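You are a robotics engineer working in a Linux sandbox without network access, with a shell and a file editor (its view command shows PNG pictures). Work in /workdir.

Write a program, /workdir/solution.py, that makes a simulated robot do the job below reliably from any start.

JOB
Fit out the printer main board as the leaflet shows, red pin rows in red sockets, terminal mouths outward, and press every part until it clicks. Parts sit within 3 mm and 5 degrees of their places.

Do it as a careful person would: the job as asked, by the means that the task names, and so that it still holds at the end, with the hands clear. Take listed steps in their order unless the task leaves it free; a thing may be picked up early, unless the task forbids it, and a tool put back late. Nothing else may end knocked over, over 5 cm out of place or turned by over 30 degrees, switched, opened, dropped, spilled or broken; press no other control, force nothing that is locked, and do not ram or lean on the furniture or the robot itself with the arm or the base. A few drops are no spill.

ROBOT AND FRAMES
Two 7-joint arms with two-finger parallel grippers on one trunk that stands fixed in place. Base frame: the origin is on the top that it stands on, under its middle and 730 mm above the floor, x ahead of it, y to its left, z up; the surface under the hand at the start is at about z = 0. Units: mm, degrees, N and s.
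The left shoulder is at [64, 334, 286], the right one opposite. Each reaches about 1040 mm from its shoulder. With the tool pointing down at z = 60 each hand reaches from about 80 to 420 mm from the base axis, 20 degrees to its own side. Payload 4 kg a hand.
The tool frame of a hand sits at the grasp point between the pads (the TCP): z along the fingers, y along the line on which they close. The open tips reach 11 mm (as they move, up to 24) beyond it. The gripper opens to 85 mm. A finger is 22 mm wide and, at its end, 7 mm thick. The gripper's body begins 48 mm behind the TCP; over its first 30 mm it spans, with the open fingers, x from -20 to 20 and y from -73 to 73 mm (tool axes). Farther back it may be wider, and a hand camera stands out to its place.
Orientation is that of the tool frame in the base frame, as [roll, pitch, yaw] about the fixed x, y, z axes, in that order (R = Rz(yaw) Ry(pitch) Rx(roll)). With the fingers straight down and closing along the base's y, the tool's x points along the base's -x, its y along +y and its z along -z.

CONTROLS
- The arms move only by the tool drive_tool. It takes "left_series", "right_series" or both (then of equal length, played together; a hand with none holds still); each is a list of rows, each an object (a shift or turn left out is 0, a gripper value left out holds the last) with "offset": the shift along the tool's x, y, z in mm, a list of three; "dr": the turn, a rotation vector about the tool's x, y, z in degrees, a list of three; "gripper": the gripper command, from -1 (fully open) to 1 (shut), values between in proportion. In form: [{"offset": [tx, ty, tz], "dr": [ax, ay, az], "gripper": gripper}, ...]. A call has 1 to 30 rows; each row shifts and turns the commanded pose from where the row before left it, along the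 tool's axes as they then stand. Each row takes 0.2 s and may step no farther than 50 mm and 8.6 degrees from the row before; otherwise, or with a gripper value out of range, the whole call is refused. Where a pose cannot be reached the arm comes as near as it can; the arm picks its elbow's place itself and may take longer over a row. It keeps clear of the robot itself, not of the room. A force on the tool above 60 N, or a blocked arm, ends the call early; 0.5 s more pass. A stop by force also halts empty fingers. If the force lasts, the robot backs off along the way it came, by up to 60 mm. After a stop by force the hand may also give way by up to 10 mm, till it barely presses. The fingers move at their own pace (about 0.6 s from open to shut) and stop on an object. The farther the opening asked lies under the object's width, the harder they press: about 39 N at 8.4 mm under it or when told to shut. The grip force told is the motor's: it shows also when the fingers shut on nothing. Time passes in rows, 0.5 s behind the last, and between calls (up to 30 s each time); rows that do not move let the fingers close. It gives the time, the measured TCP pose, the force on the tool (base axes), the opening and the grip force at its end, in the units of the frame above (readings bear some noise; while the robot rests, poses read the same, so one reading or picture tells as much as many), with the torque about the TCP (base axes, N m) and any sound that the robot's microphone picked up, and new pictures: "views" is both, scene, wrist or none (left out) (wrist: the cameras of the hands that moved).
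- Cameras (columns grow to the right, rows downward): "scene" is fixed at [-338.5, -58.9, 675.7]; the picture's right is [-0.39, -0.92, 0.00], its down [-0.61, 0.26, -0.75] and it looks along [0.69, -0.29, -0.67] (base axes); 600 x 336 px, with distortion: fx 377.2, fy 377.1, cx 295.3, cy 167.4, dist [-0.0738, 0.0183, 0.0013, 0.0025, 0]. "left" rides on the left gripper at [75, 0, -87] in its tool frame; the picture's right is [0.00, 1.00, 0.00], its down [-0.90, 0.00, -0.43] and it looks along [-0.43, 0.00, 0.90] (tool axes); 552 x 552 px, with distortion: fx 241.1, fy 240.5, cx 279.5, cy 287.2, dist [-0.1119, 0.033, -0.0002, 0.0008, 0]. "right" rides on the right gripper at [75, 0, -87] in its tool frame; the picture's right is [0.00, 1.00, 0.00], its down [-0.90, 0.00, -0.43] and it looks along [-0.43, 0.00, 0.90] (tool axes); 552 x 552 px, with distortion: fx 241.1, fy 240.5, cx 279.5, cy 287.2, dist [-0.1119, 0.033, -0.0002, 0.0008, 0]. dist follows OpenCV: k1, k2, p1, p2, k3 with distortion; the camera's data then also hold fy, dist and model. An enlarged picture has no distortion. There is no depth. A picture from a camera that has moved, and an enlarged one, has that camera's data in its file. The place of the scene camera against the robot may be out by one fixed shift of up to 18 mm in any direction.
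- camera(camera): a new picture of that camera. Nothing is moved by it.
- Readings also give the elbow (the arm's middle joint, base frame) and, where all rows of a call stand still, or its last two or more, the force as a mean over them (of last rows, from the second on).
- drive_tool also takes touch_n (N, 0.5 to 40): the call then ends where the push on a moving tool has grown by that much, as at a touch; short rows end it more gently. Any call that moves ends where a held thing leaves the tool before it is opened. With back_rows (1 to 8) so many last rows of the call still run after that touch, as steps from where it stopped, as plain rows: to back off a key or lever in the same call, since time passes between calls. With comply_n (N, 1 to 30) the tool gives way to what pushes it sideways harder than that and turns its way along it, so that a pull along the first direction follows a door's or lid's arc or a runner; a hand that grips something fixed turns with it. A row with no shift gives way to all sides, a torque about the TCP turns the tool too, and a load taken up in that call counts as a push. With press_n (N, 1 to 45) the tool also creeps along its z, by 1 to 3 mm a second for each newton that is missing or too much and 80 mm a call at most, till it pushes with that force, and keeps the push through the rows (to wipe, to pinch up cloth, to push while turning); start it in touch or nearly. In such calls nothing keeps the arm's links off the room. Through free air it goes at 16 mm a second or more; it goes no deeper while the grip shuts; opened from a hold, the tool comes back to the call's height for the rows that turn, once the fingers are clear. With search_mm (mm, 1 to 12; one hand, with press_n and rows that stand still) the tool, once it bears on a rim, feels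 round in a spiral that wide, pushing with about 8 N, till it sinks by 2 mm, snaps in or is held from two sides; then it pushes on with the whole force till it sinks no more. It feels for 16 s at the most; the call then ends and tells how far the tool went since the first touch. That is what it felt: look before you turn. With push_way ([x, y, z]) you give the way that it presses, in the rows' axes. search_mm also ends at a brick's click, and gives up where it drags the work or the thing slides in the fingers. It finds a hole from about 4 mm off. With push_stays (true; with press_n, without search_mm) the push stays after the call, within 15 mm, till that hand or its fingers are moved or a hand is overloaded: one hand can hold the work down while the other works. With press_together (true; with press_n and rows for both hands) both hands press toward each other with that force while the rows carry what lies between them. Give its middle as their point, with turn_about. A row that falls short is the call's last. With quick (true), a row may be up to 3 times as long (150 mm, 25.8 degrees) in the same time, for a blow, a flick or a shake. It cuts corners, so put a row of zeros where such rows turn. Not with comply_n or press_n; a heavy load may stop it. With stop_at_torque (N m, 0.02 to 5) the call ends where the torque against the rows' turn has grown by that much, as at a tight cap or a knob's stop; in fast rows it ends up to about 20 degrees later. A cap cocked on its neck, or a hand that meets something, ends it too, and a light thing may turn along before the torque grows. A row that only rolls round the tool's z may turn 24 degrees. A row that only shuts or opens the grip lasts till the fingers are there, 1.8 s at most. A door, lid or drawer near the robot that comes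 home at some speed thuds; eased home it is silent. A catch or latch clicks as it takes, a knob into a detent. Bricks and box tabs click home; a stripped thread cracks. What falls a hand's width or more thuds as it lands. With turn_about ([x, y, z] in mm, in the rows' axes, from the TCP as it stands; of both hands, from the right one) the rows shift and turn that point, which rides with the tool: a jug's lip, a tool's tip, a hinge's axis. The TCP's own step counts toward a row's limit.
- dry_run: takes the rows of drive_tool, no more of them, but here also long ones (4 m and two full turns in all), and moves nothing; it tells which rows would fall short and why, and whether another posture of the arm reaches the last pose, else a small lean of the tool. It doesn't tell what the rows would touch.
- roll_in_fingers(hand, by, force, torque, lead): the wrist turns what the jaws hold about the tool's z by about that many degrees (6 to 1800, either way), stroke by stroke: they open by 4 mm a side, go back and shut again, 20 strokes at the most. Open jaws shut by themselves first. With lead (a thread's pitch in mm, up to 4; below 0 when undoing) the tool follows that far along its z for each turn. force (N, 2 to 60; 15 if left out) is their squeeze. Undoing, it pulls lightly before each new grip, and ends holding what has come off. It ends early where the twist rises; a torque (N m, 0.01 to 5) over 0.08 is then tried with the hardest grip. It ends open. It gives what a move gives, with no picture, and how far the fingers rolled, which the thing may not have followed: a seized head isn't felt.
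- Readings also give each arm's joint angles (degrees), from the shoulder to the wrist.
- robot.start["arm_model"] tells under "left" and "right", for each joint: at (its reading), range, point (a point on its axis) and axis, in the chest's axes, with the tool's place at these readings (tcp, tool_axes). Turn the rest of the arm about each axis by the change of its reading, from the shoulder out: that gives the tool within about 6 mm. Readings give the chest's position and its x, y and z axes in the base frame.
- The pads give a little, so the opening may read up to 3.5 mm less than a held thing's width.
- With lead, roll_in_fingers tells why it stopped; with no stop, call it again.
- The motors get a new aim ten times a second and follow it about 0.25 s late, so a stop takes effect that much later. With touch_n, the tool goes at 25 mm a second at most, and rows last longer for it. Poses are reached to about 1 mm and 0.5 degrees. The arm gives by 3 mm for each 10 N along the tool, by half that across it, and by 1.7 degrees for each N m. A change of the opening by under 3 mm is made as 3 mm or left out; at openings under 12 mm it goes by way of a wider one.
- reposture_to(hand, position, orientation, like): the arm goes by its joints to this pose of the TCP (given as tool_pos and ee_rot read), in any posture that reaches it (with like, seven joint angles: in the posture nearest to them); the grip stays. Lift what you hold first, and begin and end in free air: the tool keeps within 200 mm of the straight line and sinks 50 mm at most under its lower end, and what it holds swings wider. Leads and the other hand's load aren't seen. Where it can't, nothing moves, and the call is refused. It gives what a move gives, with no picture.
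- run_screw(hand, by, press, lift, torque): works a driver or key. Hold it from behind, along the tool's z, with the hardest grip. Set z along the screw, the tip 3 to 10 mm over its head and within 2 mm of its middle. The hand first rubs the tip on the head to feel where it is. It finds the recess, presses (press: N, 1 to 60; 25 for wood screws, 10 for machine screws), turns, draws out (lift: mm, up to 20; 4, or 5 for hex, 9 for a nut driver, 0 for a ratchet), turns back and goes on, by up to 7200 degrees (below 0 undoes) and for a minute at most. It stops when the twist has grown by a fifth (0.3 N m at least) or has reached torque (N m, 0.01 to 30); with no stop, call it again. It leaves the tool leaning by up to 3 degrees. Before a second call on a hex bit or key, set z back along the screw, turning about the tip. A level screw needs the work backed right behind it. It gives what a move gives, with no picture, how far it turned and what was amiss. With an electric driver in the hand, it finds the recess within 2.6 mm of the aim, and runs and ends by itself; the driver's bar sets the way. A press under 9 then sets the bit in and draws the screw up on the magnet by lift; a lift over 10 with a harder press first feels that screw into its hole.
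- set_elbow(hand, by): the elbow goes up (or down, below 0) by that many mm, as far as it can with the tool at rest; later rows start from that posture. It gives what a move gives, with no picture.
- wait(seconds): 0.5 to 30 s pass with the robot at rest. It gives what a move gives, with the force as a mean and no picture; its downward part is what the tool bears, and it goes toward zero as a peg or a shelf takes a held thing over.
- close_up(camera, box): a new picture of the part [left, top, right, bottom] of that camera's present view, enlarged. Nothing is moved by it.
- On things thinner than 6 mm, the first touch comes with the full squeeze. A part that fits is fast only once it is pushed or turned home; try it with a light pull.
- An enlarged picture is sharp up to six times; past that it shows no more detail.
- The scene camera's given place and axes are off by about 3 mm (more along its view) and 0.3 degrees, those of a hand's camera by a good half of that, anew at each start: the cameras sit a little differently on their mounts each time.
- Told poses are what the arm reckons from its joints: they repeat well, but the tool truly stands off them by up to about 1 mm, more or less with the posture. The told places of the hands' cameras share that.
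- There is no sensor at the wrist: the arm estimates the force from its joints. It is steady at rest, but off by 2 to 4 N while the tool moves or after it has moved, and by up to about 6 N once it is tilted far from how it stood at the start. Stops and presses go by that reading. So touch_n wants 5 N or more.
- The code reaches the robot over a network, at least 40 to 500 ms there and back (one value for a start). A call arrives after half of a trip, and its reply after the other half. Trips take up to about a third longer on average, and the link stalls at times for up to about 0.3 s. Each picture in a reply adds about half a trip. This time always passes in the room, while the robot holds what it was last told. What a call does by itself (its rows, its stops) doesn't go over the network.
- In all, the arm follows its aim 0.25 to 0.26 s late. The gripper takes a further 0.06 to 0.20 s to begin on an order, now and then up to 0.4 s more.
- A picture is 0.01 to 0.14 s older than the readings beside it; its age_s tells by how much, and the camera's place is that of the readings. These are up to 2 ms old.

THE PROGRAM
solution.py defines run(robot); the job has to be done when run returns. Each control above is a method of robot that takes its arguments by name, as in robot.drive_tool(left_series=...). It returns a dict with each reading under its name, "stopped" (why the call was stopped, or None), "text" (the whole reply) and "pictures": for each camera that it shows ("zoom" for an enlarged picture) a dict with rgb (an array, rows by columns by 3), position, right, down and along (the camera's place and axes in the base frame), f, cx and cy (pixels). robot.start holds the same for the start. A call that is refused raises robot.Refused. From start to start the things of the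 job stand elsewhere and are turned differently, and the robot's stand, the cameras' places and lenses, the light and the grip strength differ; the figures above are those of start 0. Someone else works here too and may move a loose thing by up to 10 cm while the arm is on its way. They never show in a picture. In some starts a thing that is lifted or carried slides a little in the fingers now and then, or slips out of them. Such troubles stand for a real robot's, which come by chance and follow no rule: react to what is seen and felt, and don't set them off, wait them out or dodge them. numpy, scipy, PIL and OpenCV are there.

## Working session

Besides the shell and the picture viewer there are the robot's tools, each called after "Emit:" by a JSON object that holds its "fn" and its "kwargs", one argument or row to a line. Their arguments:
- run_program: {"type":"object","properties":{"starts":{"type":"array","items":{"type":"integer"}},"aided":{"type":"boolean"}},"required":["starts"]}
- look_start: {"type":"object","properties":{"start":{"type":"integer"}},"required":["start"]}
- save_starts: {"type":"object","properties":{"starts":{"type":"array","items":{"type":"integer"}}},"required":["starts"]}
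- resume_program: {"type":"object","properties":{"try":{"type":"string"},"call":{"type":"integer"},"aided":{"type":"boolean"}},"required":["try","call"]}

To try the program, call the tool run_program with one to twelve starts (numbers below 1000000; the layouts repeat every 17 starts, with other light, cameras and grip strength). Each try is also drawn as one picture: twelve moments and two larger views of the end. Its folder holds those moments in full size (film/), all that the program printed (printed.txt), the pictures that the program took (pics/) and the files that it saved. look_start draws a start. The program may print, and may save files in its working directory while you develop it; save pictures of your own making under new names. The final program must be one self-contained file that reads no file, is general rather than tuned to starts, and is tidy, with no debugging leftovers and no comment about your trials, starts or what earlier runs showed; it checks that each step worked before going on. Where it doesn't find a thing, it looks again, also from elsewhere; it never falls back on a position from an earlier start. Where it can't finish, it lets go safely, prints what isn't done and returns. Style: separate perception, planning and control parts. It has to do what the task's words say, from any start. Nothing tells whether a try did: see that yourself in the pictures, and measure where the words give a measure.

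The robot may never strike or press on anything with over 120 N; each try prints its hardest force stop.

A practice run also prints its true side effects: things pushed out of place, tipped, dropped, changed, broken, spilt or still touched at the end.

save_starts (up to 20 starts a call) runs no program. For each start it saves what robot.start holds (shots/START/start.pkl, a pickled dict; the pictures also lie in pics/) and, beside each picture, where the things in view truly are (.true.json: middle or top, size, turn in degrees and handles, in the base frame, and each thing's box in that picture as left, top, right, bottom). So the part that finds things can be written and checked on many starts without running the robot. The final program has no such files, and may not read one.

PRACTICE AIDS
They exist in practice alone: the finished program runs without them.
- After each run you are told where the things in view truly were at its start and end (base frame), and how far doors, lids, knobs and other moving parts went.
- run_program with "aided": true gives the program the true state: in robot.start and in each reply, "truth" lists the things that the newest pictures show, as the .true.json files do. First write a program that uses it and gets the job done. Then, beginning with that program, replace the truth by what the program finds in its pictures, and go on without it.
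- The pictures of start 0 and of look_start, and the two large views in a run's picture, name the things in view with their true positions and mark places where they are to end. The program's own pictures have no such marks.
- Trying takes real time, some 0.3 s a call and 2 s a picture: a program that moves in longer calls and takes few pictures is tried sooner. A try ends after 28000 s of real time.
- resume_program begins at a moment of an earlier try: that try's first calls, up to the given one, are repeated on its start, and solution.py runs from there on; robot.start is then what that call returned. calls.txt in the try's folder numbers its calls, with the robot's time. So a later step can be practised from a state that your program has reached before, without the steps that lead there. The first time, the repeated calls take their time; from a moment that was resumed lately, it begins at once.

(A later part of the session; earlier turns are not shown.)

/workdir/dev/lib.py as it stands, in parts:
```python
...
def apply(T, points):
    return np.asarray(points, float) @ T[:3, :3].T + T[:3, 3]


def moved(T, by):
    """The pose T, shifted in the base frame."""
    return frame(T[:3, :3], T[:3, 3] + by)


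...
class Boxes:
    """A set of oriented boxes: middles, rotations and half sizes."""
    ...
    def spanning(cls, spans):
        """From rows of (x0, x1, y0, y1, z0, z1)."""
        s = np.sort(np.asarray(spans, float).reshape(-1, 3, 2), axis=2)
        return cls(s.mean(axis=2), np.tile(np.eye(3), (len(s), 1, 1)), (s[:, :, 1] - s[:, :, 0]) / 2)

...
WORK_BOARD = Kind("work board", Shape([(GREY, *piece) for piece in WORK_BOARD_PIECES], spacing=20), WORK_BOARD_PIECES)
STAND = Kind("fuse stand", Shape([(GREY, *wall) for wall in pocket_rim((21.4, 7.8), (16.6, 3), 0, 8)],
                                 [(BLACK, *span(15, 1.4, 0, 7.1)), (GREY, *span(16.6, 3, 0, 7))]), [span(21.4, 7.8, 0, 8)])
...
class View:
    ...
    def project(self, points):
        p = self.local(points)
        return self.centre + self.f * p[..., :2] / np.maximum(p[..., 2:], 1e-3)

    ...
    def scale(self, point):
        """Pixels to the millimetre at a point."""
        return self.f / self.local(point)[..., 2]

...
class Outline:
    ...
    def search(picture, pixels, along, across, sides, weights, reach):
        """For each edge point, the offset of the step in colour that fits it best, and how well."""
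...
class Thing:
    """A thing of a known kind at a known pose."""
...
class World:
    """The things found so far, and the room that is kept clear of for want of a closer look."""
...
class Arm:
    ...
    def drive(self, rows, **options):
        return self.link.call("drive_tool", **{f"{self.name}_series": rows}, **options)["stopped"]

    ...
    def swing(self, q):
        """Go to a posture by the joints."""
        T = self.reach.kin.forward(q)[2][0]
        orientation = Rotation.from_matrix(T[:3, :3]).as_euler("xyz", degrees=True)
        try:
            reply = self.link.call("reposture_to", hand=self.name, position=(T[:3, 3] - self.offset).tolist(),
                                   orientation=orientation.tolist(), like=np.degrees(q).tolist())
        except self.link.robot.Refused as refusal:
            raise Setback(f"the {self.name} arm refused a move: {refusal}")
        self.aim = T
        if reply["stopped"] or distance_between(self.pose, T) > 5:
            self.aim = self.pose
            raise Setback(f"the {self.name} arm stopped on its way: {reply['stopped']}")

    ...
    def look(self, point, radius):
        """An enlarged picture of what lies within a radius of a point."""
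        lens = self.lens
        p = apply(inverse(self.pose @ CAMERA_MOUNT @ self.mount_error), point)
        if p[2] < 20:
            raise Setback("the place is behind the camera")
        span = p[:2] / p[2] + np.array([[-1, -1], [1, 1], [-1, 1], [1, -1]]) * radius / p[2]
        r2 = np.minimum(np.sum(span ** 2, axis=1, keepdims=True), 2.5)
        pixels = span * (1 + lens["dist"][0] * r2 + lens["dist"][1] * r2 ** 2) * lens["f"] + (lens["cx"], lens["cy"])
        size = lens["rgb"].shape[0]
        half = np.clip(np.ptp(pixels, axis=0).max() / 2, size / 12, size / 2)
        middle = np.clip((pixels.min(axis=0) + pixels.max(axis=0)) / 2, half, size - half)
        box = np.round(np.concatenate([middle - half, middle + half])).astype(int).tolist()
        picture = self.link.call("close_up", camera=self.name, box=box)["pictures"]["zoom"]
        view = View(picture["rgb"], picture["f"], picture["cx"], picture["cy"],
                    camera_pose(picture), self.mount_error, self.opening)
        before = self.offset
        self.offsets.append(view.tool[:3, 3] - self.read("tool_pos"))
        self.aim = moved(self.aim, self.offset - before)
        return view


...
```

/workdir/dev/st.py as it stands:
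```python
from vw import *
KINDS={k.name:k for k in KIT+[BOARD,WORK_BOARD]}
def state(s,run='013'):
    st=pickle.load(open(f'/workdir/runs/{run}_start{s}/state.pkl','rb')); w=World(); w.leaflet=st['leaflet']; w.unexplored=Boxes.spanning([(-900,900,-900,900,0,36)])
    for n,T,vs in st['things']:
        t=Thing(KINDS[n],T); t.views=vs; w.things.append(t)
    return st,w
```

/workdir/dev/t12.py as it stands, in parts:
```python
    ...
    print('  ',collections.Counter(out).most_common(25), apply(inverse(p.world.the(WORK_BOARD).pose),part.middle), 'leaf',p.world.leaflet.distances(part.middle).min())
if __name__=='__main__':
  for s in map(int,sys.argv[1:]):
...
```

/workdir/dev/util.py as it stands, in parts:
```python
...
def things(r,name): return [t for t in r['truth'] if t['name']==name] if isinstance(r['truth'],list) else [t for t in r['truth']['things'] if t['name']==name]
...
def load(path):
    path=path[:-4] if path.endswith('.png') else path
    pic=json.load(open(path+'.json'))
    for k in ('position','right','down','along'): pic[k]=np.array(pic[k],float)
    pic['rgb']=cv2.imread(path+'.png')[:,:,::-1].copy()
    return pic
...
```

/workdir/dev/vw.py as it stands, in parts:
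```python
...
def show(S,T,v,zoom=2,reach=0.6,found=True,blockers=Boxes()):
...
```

Emit:
{"fn": "run_program", "kwargs": {
  "starts": [0,6,9,13],
  "aided": true
}}

```text
start 0: the program ran to its end; ended at 973 s after 390 calls; force stops 0; side effects: none; picture: runs/018_start0/film.png
truly, at the start (base frame, mm): printer main board middle [263.0, -249.0, 39.0], turned -45.0 degrees; stepper driver middle [228.0, -79.0, 19.0], turned -162.0 degrees; stepper driver middle [211.0, -18.0, 7.0], turned -24.0 degrees; stepper driver middle [209.0, -110.0, 23.0], turned -45.0 degrees; stepper driver middle [35.0, -202.0, 11.0], turned 105.0 degrees; stepper driver middle [169.0, 15.0, 11.0], turned 43.0 degrees; radio module middle [105.0, -28.0, 19.0], turned -9.0 degrees; board fuse middle [205.0, -341.0, 14.0], turned -173.0 degrees; board fuse middle [327.0, -176.0, 14.0], turned 143.0 degrees; terminal block middle [303.0, -386.0, 19.0], turned 43.0 degrees; terminal block middle [339.0, -335.0, 19.0], turned -79.0 degrees; fan bridge middle [81.0, -180.0, 26.0], turned -45.0 degrees; driver fan middle [227.0, -397.0, 15.0], turned -52.0 degrees; main board leaflet middle [470.0, -93.0, 133.0], turned -50.0 degrees; small work board middle [247.0, -247.0, 11.0], turned -45.0 degrees
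truly, at the end (base frame, mm): printer main board middle [263.0, -248.0, 39.0], turned -45.0 degrees; stepper driver middle [228.0, -79.0, 19.0], turned -162.0 degrees; stepper driver middle [211.0, -18.0, 7.0], turned -24.0 degrees; stepper driver middle [209.0, -110.0, 23.0], turned -45.0 degrees; stepper driver middle [35.0, -202.0, 11.0], turned 105.0 degrees; stepper driver middle [169.0, 15.0, 11.0], turned 43.0 degrees; radio module middle [105.0, -28.0, 19.0], turned -9.0 degrees; board fuse middle [205.0, -342.0, 14.0], turned -174.0 degrees; board fuse middle [327.0, -176.0, 14.0], turned 143.0 degrees; terminal block middle [240.0, -282.0, 35.0], turned -45.0 degrees; terminal block middle [276.0, -309.0, 34.0], turned -46.0 degrees; fan bridge middle [280.0, -232.0, 61.0], turned -46.0 degrees; driver fan middle [280.0, -232.0, 68.0], turned 44.0 degrees; main board leaflet middle [470.0, -93.0, 133.0], turned -50.0 degrees
Setback: the right arm refused a move: it found no way there; nothing moved.
Setback: the green terminal does not go into its seat.
Setback: no green terminal shows.
Setback: no free way for the left arm.
Setback: no free way for the left arm.
Setback: no free way for the left arm.
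Setback: no free way for the left arm.
Setback: no free way for the left arm.
Setback: the fingers did not close on the orange terminal.
Setback: the right arm refused a move: it found no way there; nothing moved.
Setback: the right arm refused a move: it found no way there; nothing moved.
Setback: the right arm refused a move: it found no way there; nothing moved.
Setback: the left arm refused a move: it found no way there; nothing moved.
Not fitted: stepper driver, stepper driver, stepper driver, stepper driver, stepper driver, radio module, red fuse, yellow fuse, green terminal.
layout 0 calls 385 t 973 cpu 138 real 2895

start 6: the program ran to its end; ended at 647 s after 253 calls; force stops 0; side effects: none; picture: runs/018_start6/film.png
truly, at the start (base frame, mm): printer main board middle [263.0, -249.0, 39.0], turned -45.0 degrees; stepper driver middle [139.0, -290.0, 19.0], turned 81.0 degrees; stepper driver middle [176.0, -67.0, 19.0], turned -75.0 degrees; stepper driver middle [143.0, -147.0, 19.0], turned -57.0 degrees; stepper driver middle [276.0, -131.0, 19.0], turned 54.0 degrees; radio module middle [183.0, -120.0, 19.0], turned -59.0 degrees; board fuse middle [399.0, -353.0, 14.0], turned -160.0 degrees; board fuse middle [343.0, -171.0, 2.0], turned 116.0 degrees; terminal block middle [262.0, -426.0, 14.0], turned 100.0 degrees; terminal block middle [230.0, -356.0, 19.0], turned -29.0 degrees; fan bridge middle [81.0, -180.0, 26.0], turned -45.0 degrees; driver fan middle [357.0, -326.0, 19.0], turned 63.0 degrees; main board leaflet middle [445.0, -79.0, 133.0], turned -49.0 degrees; small work board middle [247.0, -247.0, 11.0], turned -45.0 degrees
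truly, at the end (base frame, mm): printer main board middle [273.0, -286.0, 39.0], turned -61.0 degrees; stepper driver middle [139.0, -291.0, 19.0], turned 81.0 degrees; stepper driver middle [121.0, 9.0, 11.0], turned 141.0 degrees; stepper driver middle [176.0, -67.0, 19.0], turned -75.0 degrees; stepper driver middle [143.0, -147.0, 19.0], turned -57.0 degrees; stepper driver middle [276.0, -131.0, 19.0], turned 54.0 degrees; radio module middle [183.0, -120.0, 19.0], turned -59.0 degrees; board fuse middle [254.0, -292.0, 34.0], turned -61.0 degrees; board fuse middle [513.0, -307.0, 2.0], turned -106.0 degrees; terminal block middle [261.0, -427.0, 14.0], turned 98.0 degrees; terminal block middle [230.0, -356.0, 19.0], turned -29.0 degrees; fan bridge middle [81.0, -180.0, 26.0], turned -45.0 degrees; driver fan middle [371.0, -349.0, 19.0], turned 44.0 degrees; main board leaflet middle [448.0, -78.0, 133.0], turned -48.0 degrees
Setback: the main board is not where it was.
Setback: the yellow fuse is not in the fingers as it should be.
Setback: the yellow fuse is not where it was.
Setback: the right arm refused a move: it found no way there; nothing moved.
Setback: no yellow fuse shows.
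Setback: no free way for the left arm.
Setback: no free way for the left arm.
Setback: no free way for the left arm.
Setback: no free way for the left arm.
Not fitted: stepper driver, stepper driver, stepper driver, stepper driver, stepper driver, radio module, yellow fuse, green terminal, orange terminal, fan bridge, fan.
layout 6 calls 252 t 647 cpu 79 real 2020

start 9: the program ran to its end; ended at 909 s after 434 calls; force stops 0; side effects: none; picture: runs/018_start9/film.png
truly, at the start (base frame, mm): printer main board middle [263.0, -249.0, 39.0], turned -45.0 degrees; stepper driver middle [133.0, -66.0, 19.0], turned 25.0 degrees; stepper driver middle [155.0, -43.0, 19.0], turned 134.0 degrees; stepper driver middle [288.0, -139.0, 19.0], turned -94.0 degrees; stepper driver middle [96.0, -113.0, 19.0], turned 154.0 degrees; stepper driver middle [171.0, 24.0, 7.0], turned 8.0 degrees; radio module middle [163.0, -156.0, 19.0], turned -45.0 degrees; board fuse middle [255.0, -401.0, 14.0], turned -11.0 degrees; board fuse middle [161.0, -356.0, 2.0], turned -98.0 degrees; terminal block middle [448.0, -307.0, 19.0], turned 171.0 degrees; terminal block middle [201.0, -337.0, 19.0], turned -176.0 degrees; fan bridge middle [81.0, -180.0, 26.0], turned -45.0 degrees; driver fan middle [339.0, -368.0, 19.0], turned -131.0 degrees; main board leaflet middle [390.0, -11.0, 133.0], turned -39.0 degrees
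truly, at the end (base frame, mm): printer main board middle [261.0, -246.0, 39.0], turned -44.0 degrees; stepper driver middle [210.0, -131.0, 19.0], turned 0.0 degrees; stepper driver middle [277.0, -229.0, 36.0], turned -44.0 degrees; stepper driver middle [243.0, -195.0, 36.0], turned -44.0 degrees; stepper driver middle [260.0, -212.0, 36.0], turned -44.0 degrees; stepper driver middle [171.0, 24.0, 7.0], turned 8.0 degrees; radio module middle [163.0, -156.0, 19.0], turned -45.0 degrees; board fuse middle [255.0, -401.0, 14.0], turned -11.0 degrees; board fuse middle [161.0, -356.0, 2.0], turned -98.0 degrees; terminal block middle [448.0, -307.0, 19.0], turned 171.0 degrees; terminal block middle [201.0, -338.0, 19.0], turned -176.0 degrees; fan bridge middle [81.0, -180.0, 26.0], turned -45.0 degrees; driver fan middle [340.0, -368.0, 19.0], turned -131.0 degrees; main board leaflet middle [390.0, -11.0, 133.0], turned -39.0 degrees
Setback: the stepper driver is not in the fingers as it should be.
Setback: the left arm refused a move: it found no way there; nothing moved.
Setback: the stepper driver does not go into its seat.
Setback: the stepper driver did not stay in its seat.
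Setback: the fingers did not close on the stepper driver.
Not fitted: stepper driver, stepper driver, radio module, red fuse, yellow fuse, green terminal, orange terminal, fan bridge, fan.
layout 9 calls 433 t 909 cpu 130 real 3019

start 13: the program ran to its end; ended at 247 s after 111 calls; force stops 0; side effects: none; picture: runs/018_start13/film.png
truly, at the start (base frame, mm): printer main board middle [234.0, -451.0, 33.0], turned -41.0 degrees; stepper driver middle [165.0, 12.0, 11.0], turned 44.0 degrees; stepper driver middle [303.0, -151.0, 19.0], turned 64.0 degrees; stepper driver middle [178.0, -263.0, 19.0], turned -67.0 degrees; stepper driver middle [60.0, -223.0, 11.0], turned 98.0 degrees; radio module middle [215.0, -92.0, 19.0], turned -78.0 degrees; board fuse middle [250.0, -308.0, 14.0], turned -102.0 degrees; board fuse middle [320.0, -243.0, 14.0], turned -39.0 degrees; terminal block middle [368.0, -256.0, 19.0], turned 2.0 degrees; terminal block middle [165.0, -344.0, 7.0], turned -177.0 degrees; fan bridge middle [85.0, -176.0, 26.0], turned -45.0 degrees; driver fan middle [293.0, -370.0, 19.0], turned -145.0 degrees; main board leaflet middle [422.0, -82.0, 133.0], turned -46.0 degrees; small work board middle [251.0, -244.0, 11.0], turned -45.0 degrees
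truly, at the end (base frame, mm): printer main board middle [233.0, -451.0, 33.0], turned -41.0 degrees; stepper driver middle [167.0, 13.0, 7.0], turned -135.0 degrees; stepper driver middle [302.0, -147.0, 19.0], turned 56.0 degrees; stepper driver middle [178.0, -263.0, 19.0], turned -67.0 degrees; radio module middle [182.0, -439.0, 23.0], turned -41.0 degrees; board fuse middle [250.0, -308.0, 14.0], turned -102.0 degrees; board fuse middle [320.0, -243.0, 14.0], turned -39.0 degrees; terminal block middle [368.0, -256.0, 19.0], turned 2.0 degrees; terminal block middle [165.0, -344.0, 7.0], turned -177.0 degrees; fan bridge middle [247.0, -434.0, 58.0], turned 139.0 degrees; driver fan middle [247.0, -435.0, 65.0], turned 139.0 degrees; main board leaflet middle [422.0, -82.0, 133.0], turned -46.0 degrees
Not fitted: stepper driver, stepper driver, stepper driver, stepper driver, stepper driver, red fuse, yellow fuse, green terminal, orange terminal.
layout 13 calls 111 t 247 cpu 15 real 865
```

```bash
cd /workdir && cat > dev/tr.py <<'EOF'
"""compact trace: tr.py run start [from to] [-a]"""
import sys,re,glob
a=[x for x in sys.argv[1:] if not x.startswith('-')]; f=glob.glob(f'/workdir/runs/*{a[0]}_start{a[1]}/trace.txt')[-1]
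lo,hi=(int(a[2]),int(a[3])) if len(a)>2 else (0,99999); n=0; full='-a' in sys.argv; brief='-b' in sys.argv
for l in open(f):
    m=re.match(r'(\d+) t',l)
    if m: n=int(m[1])
    if not lo<=n<=hi or 'times; it has' in l or l.startswith("    {'stopped in"): continue
    l=re.sub(r' +',' ',l.rstrip()).replace('[ ','[').replace(' ]',']')
    if m:
        if not full or 'close_up' in l: continue
        l=re.sub(r' r\d+ ',' ',l).replace('drive_too ','').replace('g[] ','').replace("{'touch_n': ",'T').replace('.0}','').replace('reposture','rp')
        l=re.sub(r'stopped in row (\d+) \(\w+ hand\): the force on the tool changed.*',r'TOUCH@\1',l)
    else:
        if brief and not re.search('PLAN|SETBACK|SEAT|FAIL|heard|Error',l): continue
        l=('%d'%n)+l.replace('# ','').replace('track ','').replace('stepper ','').replace('main ','').replace(', ',' ').replace('step ','')
    print(l[:200])
EOF
python3 dev/tr.py 018 0 0 130
```

```text
1 PLAN green terminal green terminal t90 r w24 s30 60>-30 board c9.6 [486. -58. 18.] 2s
9 green terminal m 0.95 s 0.80 [-0.09 0.07 -0.71] [0.1 -0.2 0.4] err [-0.79 1.46 -0.58] tilt 90/90
14 SETBACK the right arm refused a move: it found no way there; nothing moved
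21 SETBACK the right arm refused a move: it found no way there; nothing moved
28 rec green terminal 2 [485. -57. 16.] m 0.97 s 0.81 True err [0.32 0.28 -0.81] tilt 90/90
28 PLAN green terminal green terminal t90 r w24 s45 -45>45 [180 21] c10.6 [488. -58. 18.] 1s
31 green terminal m 0.90 s 0.85 [-0.36 -0.72 0.88] [-1.6 -0.0 -0.0] err [0.66 -0.61 -1.06] tilt 88/90
38 green terminal m 0.92 s 0.90 [-0.12 -7.07 -2.67] [-16.0 0.2 0.1] err [-4.09 2.22 -2.8] tilt 16/1
44 green terminal m 0.93 s 0.72 [-0.12 5.98 0.0] [-0.1 0.1 -0.1] err [-0.35 1.56 -0.5] tilt 0/0
44 PLAN green terminal green terminal t0 l w13 s0 -0>-0 board c2.3 [185. 25. 23.] 0s
51 green terminal m 0.95 s 0.81 [0.52 -0.15 0.01] [-0.5 0.6 0.8] err [-0.51 0.94 -0.49] tilt 1/0
59 green terminal m 0.90 s 0.43 [0.02 -0.45 -0.18] [0.1 -0.7 0.9] err [-0.71 0.26 -0.07] tilt 0/2
59 board m 0.86 s 0.55 [-0.09 -0.54 0.15] [0.1 0.1 0.2] err [-0.24 0.62 -0.35] tilt 0/0
63 green terminal m 0.91 s 0.47 [1.94 0.45 0.73] [1.8 -3.9 -1.1] err [1.22 -0.05 1.07] tilt 3/2
63 board m 0.88 s 0.55 [0.06 0.31 0.13] [0.1 0.0 -0.1] err [0. 0.75 -0.21] tilt 0/0
63 rel [1.83 0.33 2.37] [1.6 -3.1 -2.1] aside 2.22
65 green terminal m 0.92 s 0.44 [0.04 -0.49 -0.16] [0.1 -0.7 0.9] err [-0.2 0.22 0.32] tilt 0/2
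65 board m 0.87 s 0.57 [-0.16 0.22 -0.08] [0.0 0.0 -0.1] err [0.04 1.02 -0.29] tilt 0/0
69 green terminal m 0.91 s 0.50 [1.95 0.43 0.71] [1.8 -3.9 -1.0] err [0.4 0.65 0.96] tilt 3/2
69 board m 0.88 s 0.55 [-0.09 0.39 0.05] [0.1 0.0 -0.1] err [0.25 0.32 -0.24] tilt 0/0
69 rel [1.81 0.37 2.35] [1.5 -3.1 -1.9] aside 2.18
71 green terminal m 0.92 s 0.45 [0.05 -0.4 -0.12] [0.3 -0.7 1.0] err [-0.56 0.82 0.65] tilt 0/2
71 board m 0.87 s 0.58 [-0.1 0.52 0.07] [-0.1 -0.0 -0.1] err [0.57 0.79 -0.16] tilt 0/0
75 green terminal m 0.92 s 0.47 [1.92 0.43 0.73] [1.9 -3.9 -0.8] err [0.63 0.16 0.76] tilt 3/1
75 board m 0.88 s 0.56 [0.05 0.01 -0.14] [0.1 -0.1 -0.0] err [-0.44 0.75 -0.31] tilt 0/0
75 rel [1.8 0.35 2.21] [1.3 -3.2 -2.1] aside 2.20
77 green terminal m 0.93 s 0.45 [0.04 -0.55 -0.13] [-0.1 -0.7 1.0] err [-1.15 0.76 0.22] tilt 0/1
77 board m 0.87 s 0.55 [-0.22 -0.03 0.0] [-0.1 0.0 -0.0] err [-0.56 0.93 -0.31] tilt 0/0
81 green terminal m 0.92 s 0.44 [0.18 -0.05 -0.08] [1.7 -1.0 0.0] err [-0.21 0.76 0.5] tilt 2/2
81 board m 0.89 s 0.55 [0.05 0.46 0.03] [0.2 -0.0 -0.1] err [-0.27 1.16 -0.28] tilt 0/0
81 rel [-1.67 0.56 6.93] [1.6 -0.2 -1.2] aside 1.97
82 SETBACK the green terminal does not go into its seat
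83 SETBACK no free way for the left arm
87 SETBACK the green terminal does not go into its seat
96 rec green terminal 2 [360. -49. 16.] m 0.81 s 0.19 False err [-17.98 15.36 -2.21] tilt 162/16
98 rec green terminal 3 [346. -31. 35.] m 0.93 s 0.65 False err [0.36 1.29 0.8] tilt 15/16
100 rec green terminal 4 [369. -28. 38.] m 0.75 s 0.37 True err [3.14 2.75 4.21] tilt 103/16
104 rec green terminal 2 [366. -28. 30.] m 0.77 s 0.32 True err [3.28 4.44 3.83] tilt 109/16
106 rec green terminal 3 [369. -24. 41.] m 0.46 s 0.19 False err [4.45 1.98 1.33] tilt 88/16
122 SETBACK no green terminal shows
```

View /workdir/runs/018_start0/film.png

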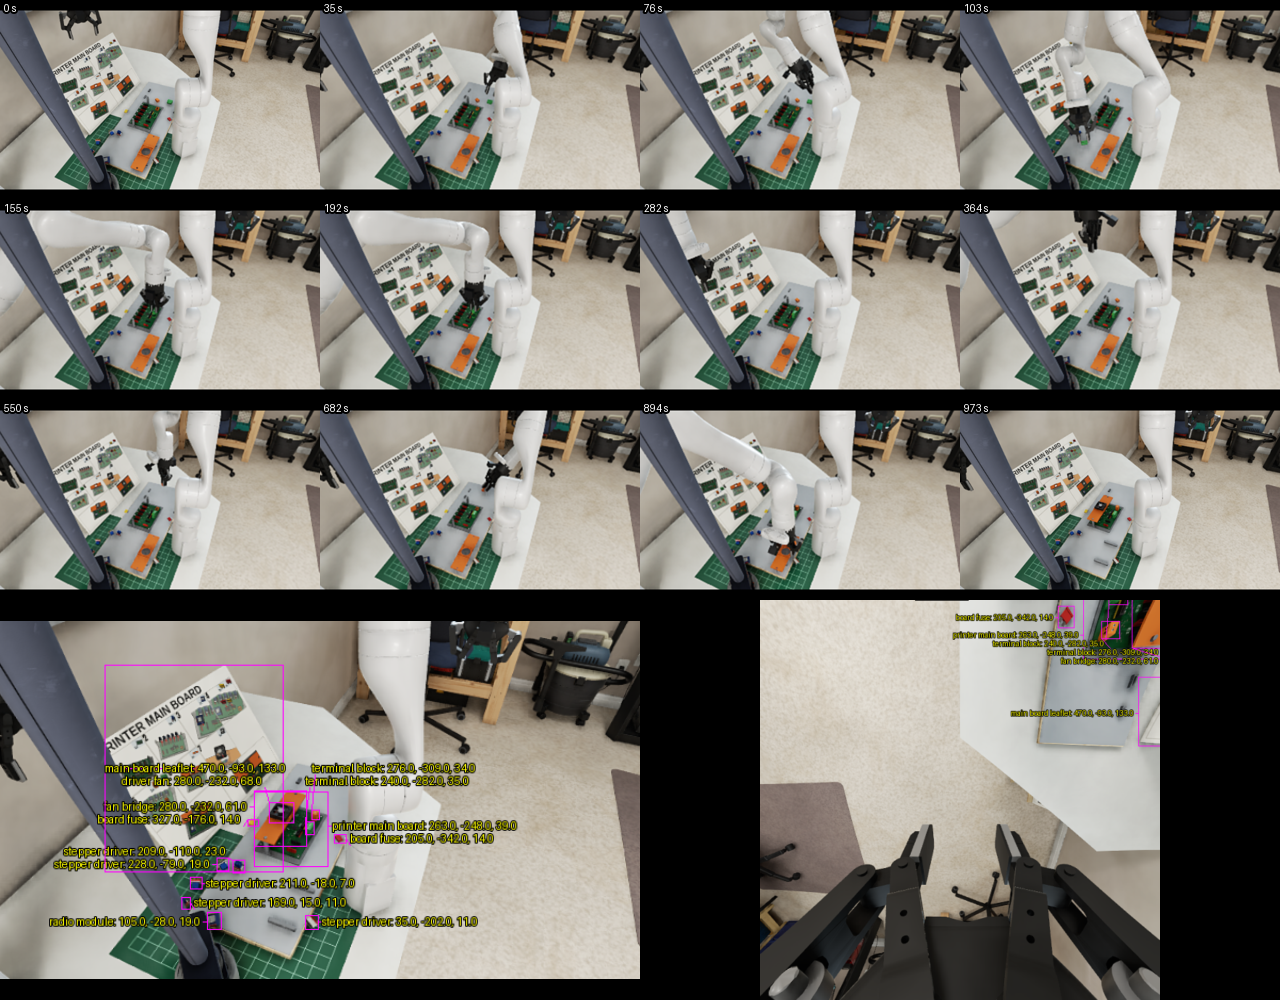

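```bash
cd /workdir && python3 dev/tr.py 018 0 1 28 -a; python3 dev/tr.py 018 0 29 88 -a | grep -v "board m\|terminal m"; cat > dev/kp.py <<'EOF'
from st import *
KINDS['fuse stand']=STAND
def keep(run,s):
    f=open(glob.glob(f'/workdir/runs/*{run}_start{s}/keep.pkl')[-1],'rb'); out=[]
    def fat(v): v.rgb=cv2.imdecode(v.rgb,1); return v
    while True:
        try: x=list(pickle.load(f))
        except (EOFError,pickle.UnpicklingError): return out
        if x[1]=='track': fat(x[4])
        if x[1]=='rec': [fat(v) for v in x[4]]
        out.append(x)
def planworld(x):
    w=World(); w.leaflet=x[4]; w.unexplored=Boxes.spanning([(-900,900,-900,900,0,36)])
    for n,T,seat in x[3]:
        t=Thing(KINDS[n],T); t.seat=None if seat is None else STEPS[seat]; w.things.append(t)
    return w,STEPS[x[2]]
def tile(ims,cols,size=500):
    ims=[cv2.resize(i,(size,size),interpolation=cv2.INTER_AREA) for i in ims]; ims+=[np.zeros_like(ims[0])]*(-len(ims)%cols)
    cv2.imwrite('/workdir/dev/o.png',np.vstack([np.hstack(ims[i:i+cols]) for i in range(0,len(ims),cols)]))
def crop(im,v,p,r,zoom=2):
    c=v.project(p)*zoom; h=int(r*v.scale(p)*zoom); return cv2.getRectSubPix(im,(2*h,2*h),(float(c[0]),float(c[1])))
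if __name__=='__main__':
    # kp.py run start n[:kindprefix] ... 
    K=keep(sys.argv[1],sys.argv[2]); ims=[]
    for a in sys.argv[3:]:
        n,_,k=a.partition(':'); raw=k.endswith('!'); k=k.rstrip('!')
        for x in K:
            if x[0]!=int(n) or x[1]=='plan' or not x[2].startswith(k): continue
            kind=KINDS[x[2]]; pose=x[-3]
            for v in [x[4]] if x[1]=='track' else x[4]:
                im=show(kind.shape,moved(pose,9999*Z*raw),v,3); im=crop(im,v,apply(pose,kind.shape.middle),min(kind.shape.radius*1.2+8,60),3)
                im=cv2.resize(im,(500,500),interpolation=cv2.INTER_AREA); cv2.putText(im,'%s %s'%(n,x[2]),(4,16),0,0.55,(255,255,0),2); ims.append(im)
            break
    tile(ims,3 if len(ims)!=4 else 2)
EOF
cd dev && python3 kp.py 018 0 38 59 63 81 '59:!' '63:!'
```

```text
1 t1.7 l 5 rows [130.82 21.97 0.] -> p[322.6 -53.2 359.4] F[1.1 -1.1 0.4] gap 85.2
1 PLAN green terminal green terminal t90 r w24 s30 60>-30 board c9.6 [486. -58. 18.] 2s
2 t4.9 r 1 rows [0 0 0] g[0.29] -> p[377.6 -573. 350.6] F[0.1 0.1 0.] gap 30.8
3 t9.4 rp l -> p[237.6 90.2 352.2] F[1.4 -0.9 -0.7] gap 85.2
4 t13.0 rp l -> p[251.3 149.2 350.2] F[-1.4 0.1 -1.6] gap 85.2
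5 t18.1 rp r -> p[389.9 -532.2 371.7] F[-2.2 0. -1.4] gap 30.8
6 t20.5 rp r -> p[447.7 -358.9 386.3] F[-2.8 -2.7 -2.1] gap 30.8
7 t26.4 rp r -> p[348. -487.4 212.8] F[-1.2 -0.3 -0.2] gap 30.8
8 t35.0 rp r -> p[317.9 -401.3 74.9] F[1. -2.1 0.2] gap 30.8
9 green terminal m 0.95 s 0.80 [-0.09 0.07 -0.71] [0.1 -0.2 0.4] err [-0.79 1.46 -0.58] tilt 90/90
10 t36.4 r 1 rows [0.31 -0.39 0.55] T9 -> p[317.2 -401.5 74.6] F[1.3 -2. 0.3] gap 30.8
11 t39.3 r 11 rows [-34.68 -0.3 19.93] T9 -> p[317.7 -400.8 34.1] F[0.2 -1.6 1.5] gap 30.8
12 t40.4 r 1 rows [0 0 0] g[1.0] -> p[317.7 -400.8 34.2] F[0.6 -1.5 2.5] gap 24.5
13 t42.3 r 6 rows [34.69 0.3 -19.93] -> p[318. -400.9 73.9] F[-0.4 -2.2 -1.6] gap 24.5
14 t46.1 rp r -> p[369.5 -466.4 131.5] F[-1. -0.4 -3.7] gap 24.5
14 SETBACK the right arm refused a move: it found no way there; nothing moved
15 t47.1 r 1 rows [0 0 0] g[1.0] -> p[369.6 -466.6 131.5] F[-1. -0.4 -3.8] gap 24.5
16 t51.0 rp r -> p[318.5 -401.1 74.1] F[-1. -2.6 0.6] gap 24.5
17 t51.8 r 1 rows [0. -0. -0.] T9 -> p[318.5 -401. 74.2] F[-1.1 -2.6 0.6] gap 24.5
18 t54.3 r 9 rows [-30.31 -0. 17.5] T9 -> p[317.8 -401.3 39.] F[-0.2 -2. 1.4] gap 24.5
19 t56.7 r 13 rows [-11.26 0. 6.5] T6 -> p[318.3 -401.5 34.4] F[-0.6 -2. 2.6] gap 24.5 TOUCH@9
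20 t57.8 r 1 rows [0 0 0] g[0.26] -> p[318.3 -401.5 34.3] F[-0.4 -1.8 1.8] gap 31.2
21 t59.7 r 6 rows [34.77 0. -20.07] -> p[318.8 -401.5 74.2] F[-0.5 -2.6 -0.5] gap 31.2
21 SETBACK the right arm refused a move: it found no way there; nothing moved
22 t62.2 rp r -> p[321.2 -454.8 164.5] F[-0.7 -1.6 -1.2] gap 31.2
24 t66.6 rp r -> p[384.7 -465.2 88.9] F[-2.1 1.5 -0.5] gap 31.2
26 t71.5 rp r -> p[424. -428.3 138.9] F[-1.7 -0.1 -1.3] gap 31.2
27 t75.8 rp r -> p[299.6 -387.4 113.7] F[-0.1 -0.8 -0.4] gap 31.2
28 rec green terminal 2 [485. -57. 16.] m 0.97 s 0.81 True err [0.32 0.28 -0.81] tilt 90/90
28 PLAN green terminal green terminal t90 r w24 s45 -45>45 [180 21] c10.6 [488. -58. 18.] 1s
29 t80.8 rp r -> p[317. -399.2 78.2] F[-0.2 -0.8 -0.1] gap 31.2
30 t81.7 r 1 rows [0 0 0] g[0.29] -> p[317. -399. 78.4] F[-0.2 -0.8 0.] gap 31.2
32 t82.9 r 1 rows [0.18 0.45 -0.21] T9 -> p[316.9 -399.7 78.2] F[0.1 -1. 1.5] gap 31.2
33 t85.6 r 10 rows [27.51 -0.01 29.04] T9 -> p[317.4 -399.9 38.1] F[0.1 -1.6 1.7] gap 31.2
34 t86.9 r 1 rows [0 0 0] g[1.0] -> p[317.4 -399.9 38.3] F[0.2 -1.7 2.1] gap 24.5
35 t88.6 r 5 rows [-27.48 0.01 -29.01] -> p[317.2 -399.9 78.5] F[-0.4 -0.4 -0.3] gap 24.5
36 t95.9 rp r -> p[200.9 -187.7 119.6] F[0. -1.2 0.7] gap 24.5
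37 t98.6 rp r -> p[161.7 -116.8 80.3] F[-0.7 -1. 1.2] gap 24.5
39 t100.2 r 3 rows [7.93 -0.04 -5.26] T9 -> p[158.7 -116.2 90.1] F[1.1 0.5 -0.8] gap 24.5
40 t102.7 r 9 rows [-17. 0.08 30.59] T9 -> p[159.3 -116.7 54.7] F[-0.1 1.3 0.8] gap 24.5
41 t105.5 r 13 rows [-6.32 0.03 11.36] T6 -> p[160. -116.3 46.7] F[0.7 1.9 2.1] gap 24.5 TOUCH@11
42 t107.2 r 1 rows [0 0 0] g[0.26] -> p[159.8 -116.5 46.6] F[0.2 1.7 1.6] gap 32.0
43 t108.9 r 5 rows [16.36 -0.08 -29.44] -> p[158.8 -116.4 80.4] F[-1. -0.3 -0.6] gap 32.0
44 PLAN green terminal green terminal t0 l w13 s0 -0>-0 board c2.3 [185. 25. 23.] 0s
45 t111.0 l 1 rows [0 0 0] g[0.55] -> p[251.4 149.2 350.2] F[-1.5 0.1 -1.6] gap 18.5
46 t123.4 rp r -> p[234.8 -524.5 274.6] F[-0.1 1.2 -0.4] gap 32.0
47 t127.7 rp r -> p[260.2 -661.2 340.4] F[-0.6 0.6 -1.2] gap 32.0
48 t128.8 rp l -> p[252.2 148.9 350.1] F[-2.2 0.8 -1.6] gap 18.5
49 t130.5 rp l -> p[239. 115.8 315.9] F[-0.9 -0.6 0.3] gap 18.5
50 t135.5 rp l -> p[149.5 -114.2 79.2] F[1.5 1.8 -1.2] gap 18.5
52 t136.7 l 1 rows [0.98 -0.15 0.] T9 -> p[149.3 -115. 79.6] F[1.3 1.2 -1.4] gap 18.5
53 t139.0 l 8 rows [0.39 -0.28 30.] T9 -> p[149.3 -114.5 49.1] F[1.5 0.7 -0.9] gap 18.5
54 t140.1 l 1 rows [0 0 0] g[1.0] -> p[149.1 -114.3 50.1] F[1.5 -0.2 -0.1] gap 13.2
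55 t141.5 l 4 rows [-0.39 0.28 -29.99] -> p[149.4 -114.5 79.6] F[1.7 0.6 -2.4] gap 13.2
56 t146.8 rp l -> p[208.9 -120.2 108.2] F[-0.6 1.1 0.6] gap 13.2
57 t149.7 rp l -> p[272.8 -278.9 134.8] F[0.1 1.1 0.] gap 13.2
58 t152.3 rp l -> p[241.6 -282.5 90.7] F[1.9 1.6 -2.4] gap 13.2
60 t153.8 l 1 rows [0.15 0.12 -1.05] T9 -> p[241.5 -282.6 91.2] F[1.9 1.3 -2.] gap 13.2
61 t155.1 l 3 rows [0.14 0.01 11.1] T9 -> p[241.3 -282.5 79.7] F[2.5 0. -0.5] gap 13.2
62 t160.3 l 26 rows [0.33 0.02 25.9] T6 -> p[240.6 -282.7 62.7] F[1.2 0.6 1.8] gap 13.2 TOUCH@22
63 rel [1.83 0.33 2.37] [1.6 -3.1 -2.1] aside 2.22
64 t162.3 l 4 rows [-0.36 -0.02 -27.8] -> p[240.9 -282.1 91.2] F[2.4 2.2 -1.7] gap 13.2
66 t163.7 l 1 rows [-0.15 -0.46 -1.] T9 -> p[240.9 -282. 91.6] F[2.3 2.4 -1.7] gap 13.2
67 t164.9 l 3 rows [0.15 0.02 11.1] T9 -> p[241.5 -281.8 80.1] F[2.3 0.9 1.5] gap 13.2
68 t170.2 l 26 rows [0.36 0.04 25.9] T6 -> p[241. -282.1 62.6] F[0.5 -0.2 2.2] gap 13.2 TOUCH@23
69 rel [1.81 0.37 2.35] [1.5 -3.1 -1.9] aside 2.18
70 t172.3 l 4 rows [-0.38 -0.04 -27.78] -> p[241.1 -281.5 90.2] F[-1.2 -0.6 0.] gap 13.2
72 t173.8 l 1 rows [0.3 -0.88 -0.98] T9 -> p[242. -281.4 90.9] F[-1.3 -0.4 -0.1] gap 13.2
73 t175.0 l 3 rows [0.15 -0.02 11.1] T9 -> p[242.1 -281.2 79.5] F[-0.9 -0.3 1.3] gap 13.2
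74 t180.6 l 26 rows [0.34 -0.05 25.9] T6 -> p[241.4 -281.4 62.5] F[-1.4 -0.9 0.5] gap 13.2 TOUCH@24
75 rel [1.8 0.35 2.21] [1.3 -3.2 -2.1] aside 2.20
76 t182.7 l 4 rows [-0.37 0.06 -27.82] -> p[242. -281.1 90.4] F[0.7 0.9 -1.5] gap 13.2
78 t184.1 l 1 rows [-1.88 0.23 -0.84] T9 -> p[239.7 -279.9 91.1] F[0.8 0.5 -0.4] gap 12.8
79 t185.4 l 3 rows [0.14 0.05 11.1] T9 -> p[240.1 -279.1 80.2] F[-1.1 0.7 0.3] gap 12.8
80 t189.6 l 26 rows [0.33 0.11 25.9] T6 -> p[240.4 -279.7 68.] F[-1.6 0. -0.8] gap 12.8 TOUCH@17
81 rel [-1.67 0.56 6.93] [1.6 -0.2 -1.2] aside 1.97
82 t191.5 l 3 rows [-0.28 -0.1 -22.26] -> p[239.8 -279.6 90.9] F[0.2 0.7 -1.5] gap 12.8
82 SETBACK the green terminal does not go into its seat
83 t192.4 l 1 rows [0 0 0] g[1.0] -> p[239.8 -279.4 90.4] F[0.2 0.7 -1.5] gap 12.8
83 SETBACK no free way for the left arm
84 t202.1 l 1 rows [0 0 0] g[1.0] -> p[239.8 -279.4 90.4] F[0.2 0.7 -1.6] gap 12.8
85 t204.8 l 21 rows [0.76 0.26 60.07] T6 -> p[240. -278.9 68.3] F[-0.9 -0.3 1.3] gap 12.8 TOUCH@10
86 t206.0 l 1 rows [0 0 0] g[0.53] -> p[240. -278.8 68.1] F[-0.9 -0.3 0.7] gap 20.0
87 t207.3 l 3 rows [-0.28 -0.1 -21.96] -> p[239.9 -279.6 90.4] F[0.3 0.2 -3.5] gap 20.0
87 SETBACK the green terminal does not go into its seat
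88 t211.1 rp l -> p[219.3 -58.8 175.3] F[0.6 0.3 -0.6] gap 20.0
```

View /workdir/dev/o.png

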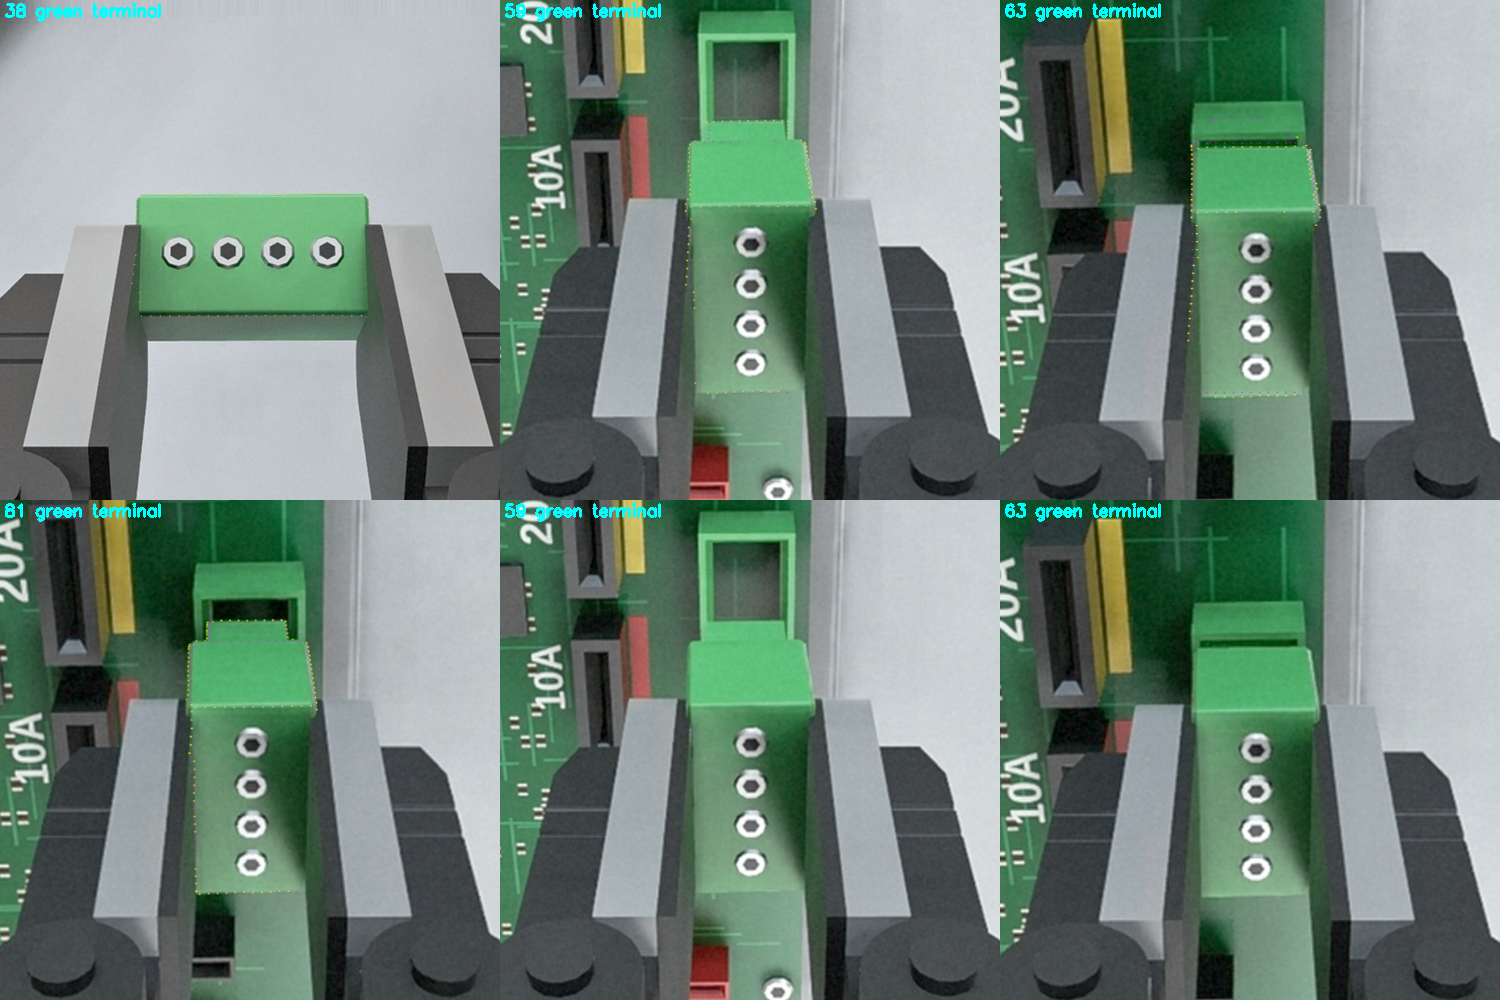

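```bash
cd /workdir && python3 dev/tr.py 018 0 122 400 | cut -c1-150; grep -i -n "refus" runs/018_start0/calls.txt | head -3; sed -n 12,18p runs/018_start0/calls.txt; ls runs/018_start0
```

```text
122 SETBACK no green terminal shows
132 SETBACK no free way for the left arm
144 SETBACK no free way for the left arm
155 SETBACK no free way for the left arm
166 SETBACK no free way for the left arm
177 SETBACK no free way for the left arm
177 SEAT green terminal False
177 PLAN orange terminal orange terminal t90 l w14 s75 15>15 [590 80] c16.7 [476. 3. 18.] 2s
179 orange terminal m 1.00 s 0.87 [0.63 -0.05 -0.32] [-1.0 0.4 -0.1] err [-0.2 0.09 -0.49] tilt 89/90
183 SETBACK the fingers did not close on the orange terminal
184 SETBACK the fingers did not close on the orange terminal
193 rec orange terminal 2 [569. -38. 16.] m 0.99 s 0.85 True err [-0.84 0.56 -1.73] tilt 90/90
193 PLAN orange terminal orange terminal t90 r w14 s90 -0>-0 [553 8] c15.4 [568. -38. 18.] 1s
196 orange terminal m 0.99 s 0.79 [0.4 -0.24 -1.31] [-0.7 -0.1 -0.4] err [0.48 0.25 -0.74] tilt 89/90
202 orange terminal m 0.98 s 0.81 [0.24 0.54 0.28] [3.9 -0.2 0.0] err [0.74 0.44 -0.44] tilt 94/91
208 orange terminal m 0.99 s 0.82 [-0.17 -0.12 0.34] [-0.3 -0.2 -0.3] err [0.51 0.62 -0.69] tilt 90/90
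208 PLAN orange terminal orange terminal t90 r w14 s23 67>-22 board c9.2 [559. 2. 18.] 1s
211 orange terminal m 0.98 s 0.81 [-0.35 0.06 -0.8] [-0.1 -0.3 0.4] err [0.1 1.42 -0.63] tilt 90/90
216 SETBACK the right arm refused a move: it found no way there; nothing moved
223 SETBACK the right arm refused a move: it found no way there; nothing moved
229 rec orange terminal 2 [559. 1. 16.] m 0.98 s 0.87 True err [-0.24 0.3 -1.5] tilt 89/90
229 PLAN orange terminal orange terminal t90 r w14 s45 -45>45 [480 21] c10.7 [560. 1. 18.] 3s
233 orange terminal m 0.96 s 0.83 [0.23 -0.64 1.27] [-1.6 0.4 0.3] err [0.06 -0.96 -0.96] tilt 88/90
237 SETBACK the right arm refused a move: it found no way there; nothing moved
244 SETBACK the right arm refused a move: it found no way there; nothing moved
250 rec orange terminal 2 [560. 1. 16.] m 0.96 s 0.85 True err [0.86 -0.1 -1.76] tilt 89/90
250 PLAN orange terminal orange terminal t90 r w14 s45 45>-45 [480 21] c10.8 [561. 1. 18.] 2s
253 orange terminal m 0.99 s 0.88 [-0.81 0.16 -1.5] [0.0 -0.0 -0.0] err [0.02 1.39 -0.47] tilt 90/90
257 SETBACK the right arm refused a move: it found no way there; nothing moved
264 SETBACK the right arm refused a move: it found no way there; nothing moved
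271 rec orange terminal 2 [561. 2. 16.] m 0.98 s 0.86 True err [0.46 -0.1 -0.95] tilt 90/90
271 PLAN orange terminal orange terminal t90 r w14 s60 -30>54 [481 20] c11.4 [563. 1. 18.] 1s
273 orange terminal m 0.96 s 0.84 [-0.35 -0.69 1.05] [-2.8 0.2 0.3] err [0.16 -1.14 -0.79] tilt 87/90
280 orange terminal m 0.95 s 0.72 [-0.29 -0.29 0.16] [0.7 0.4 0.1] err [0.46 1.32 0.83] tilt 7/9
286 orange terminal m 0.96 s 0.93 [0.32 1.02 0.06] [-0.6 -0.0 -0.4] err [0.41 1.78 -0.44] tilt 1/0
286 PLAN orange terminal orange terminal t1 l w14 s0 -1>0 board c3.3 [481. 19. 23.] 0s
293 orange terminal m 0.96 s 0.87 [0.45 -0.04 0.18] [-1.8 0.0 0.5] err [-0.04 1.49 -0.27] tilt 2/0
297 SETBACK the left arm refused a move: it found no way there; nothing moved
304 SETBACK the left arm refused a move: it found no way there; nothing moved
310 rec orange terminal 2 [481. 19. 16.] m 0.94 s 0.81 False err [-0.33 1.52 -0.56] tilt 0/0
312 rec orange terminal 3 [481. 19. 22.] m 0.95 s 0.83 False err [-0.29 1.5 -0.57] tilt 1/0
317 rec orange terminal 4 [481. 19. 22.] m 0.93 s 0.84 True err [-0.23 1.35 -0.97] tilt 1/0
317 PLAN orange terminal orange terminal t0 l w14 s0 -0>-0 board c3.2 [481. 19. 23.] 0s
322 orange terminal m 0.95 s 0.76 [-0.2 0.32 0.06] [1.6 0.0 0.7] err [-0.04 1.33 -0.44] tilt 2/0
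328 orange terminal m 0.93 s 0.65 [-0.4 0.36 0.04] [0.6 0.4 0.1] err [-0.26 0.6 -0.04] tilt 1/1
328 board m 0.86 s 0.47 [-0.08 0.01 0.06] [-0.3 -0.1 0.2] err [-0.25 1.34 -0.22] tilt 0/0
332 orange terminal m 0.92 s 0.68 [-0.48 -0.72 -0.03] [-3.4 0.4 0.7] err [-0.85 1.02 -0.08] tilt 4/2
332 board m 0.89 s 0.46 [0.13 -0.1 -0.26] [-0.0 -0.0 -0.1] err [-0.23 1.2 -0.48] tilt 0/0
332 rel [0.14 -0.87 1.33] [-3.9 0.3 0.5] aside 0.95
334 {'heard': 'snap'}
338 board m 0.88 s 0.50 [0.36 -0.13 -0.04] [0.2 0.1 0.1] err [-0.12 0.76 -0.52] tilt 0/0
338 orange terminal m 0.93 s 0.60 [-0.98 -0.45 1.66] [2.4 3.0 -0.8] err [-0.85 0.38 0.97] tilt 3/0
338 rel [-1.08 -1.48 1.62] [-1.5 3.1 -0.3] aside 1.88
338 rel [-1.08 -1.48 1.62] [-1.5 3.1 -0.3] aside 1.88
338 SEAT orange terminal True
338 PLAN fan bridge fan bridge t0 l w48 s0 -0>0 board c2.5 [185. -69. 25.] 1s
342 fan bridge m 0.95 s 0.90 [-0.31 -0.07 0.07] [0.0 -0.1 -0.0] err [0.22 0.62 -1.08] tilt 0/0
349 fan bridge m 0.90 s 0.83 [0.51 0.24 0.39] [0.0 0.0 0.1] err [0.11 1.27 -0.72] tilt 0/0
349 board m 0.89 s 0.56 [-0.03 0.22 -0.12] [-0.4 0.1 -0.2] err [0.19 1.02 -0.64] tilt 0/0
353 fan bridge m 0.90 s 0.82 [0.48 0.24 0.38] [0.1 0.0 0.1] err [0.06 0.84 -0.27] tilt 0/0
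353 board m 0.89 s 0.52 [-0.13 -0.29 0.02] [0.1 -0.1 0.2] err [-0.18 0.91 -0.62] tilt 0/0
353 rel [0.05 0.16 2.37] [0.0 0.1 -0.0] aside 0.24
357 {'heard': 'snap'}
361 board m 0.87 s 0.58 [-0.27 0.22 -0.11] [-0.3 0.1 -0.1] err [-0.11 1.33 -0.74] tilt 0/0
361 fan bridge m 0.89 s 0.92 [-1.27 0.17 2.23] [0.2 0.5 -0.3] err [-0.04 0.95 -0.69] tilt 0/0
361 rel [0.08 -0.25 1.17] [0.3 -0.0 -0.1] aside 0.47
361 rel [0.08 -0.25 1.17] [0.3 -0.0 -0.1] aside 0.47
361 SEAT fan bridge True
361 PLAN fan fan t24 r w40 s23 35>23 ridge c6.6 [440. -119. 15.] 3s
367 fan m 0.95 s 0.86 [0.9 -0.13 0.07] [0.2 -0.7 0.6] err [-0.6 0.95 0.01] tilt 23/24
374 fan m 0.87 s 0.95 [-0.18 1.33 -1.32] [4.8 -0.5 0.3] err [-0.34 0.87 -2.02] tilt 5/0
374 fan bridge m 0.99 s 0.86 [0.21 -0.78 0.01] [1.6 0.0 -0.3] err [-0.4 0.42 -1.85] tilt 1/0
378 fan m 0.93 s 0.92 [-0.18 1.68 -3.51] [2.2 -0.4 0.3] err [0.49 0.56 -3.52] tilt 1/4
378 fan bridge m 1.00 s 0.91 [0.04 -1.29 0.24] [-1.3 -0.0 0.0] err [-0.23 0.56 -1.65] tilt 0/0
378 rel [-0.26 1.05 -0.26] [-1.4 0.3 0.1] aside 1.11
380 {'heard': 'snap'}
384 fan bridge m 0.98 s 0.77 [0.19 0.12 0.17] [-0.3 -0.2 0.0] err [-0.01 0.53 -1.48] tilt 0/0
384 fan m 0.92 s 0.94 [0.47 -0.1 1.98] [4.1 -2.0 -0.5] err [0.16 0.81 -1.99] tilt 3/0
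384 rel [0.12 0.64 -0.88] [3.0 -1.7 -0.3] aside 0.80
384 rel [0.12 0.64 -0.88] [3.0 -1.7 -0.3] aside 0.80
384 SEAT fan True
12 40.4 s drive_tool
13 42.3 s drive_tool
14 46.1 s reposture_to
15 47.1 s drive_tool
16 51.0 s reposture_to
17 51.8 s drive_tool
18 54.3 s drive_tool
calls.txt
film
film.png
keep.pkl
pics
printed.txt
solution.py
texts.txt
trace.txt
```

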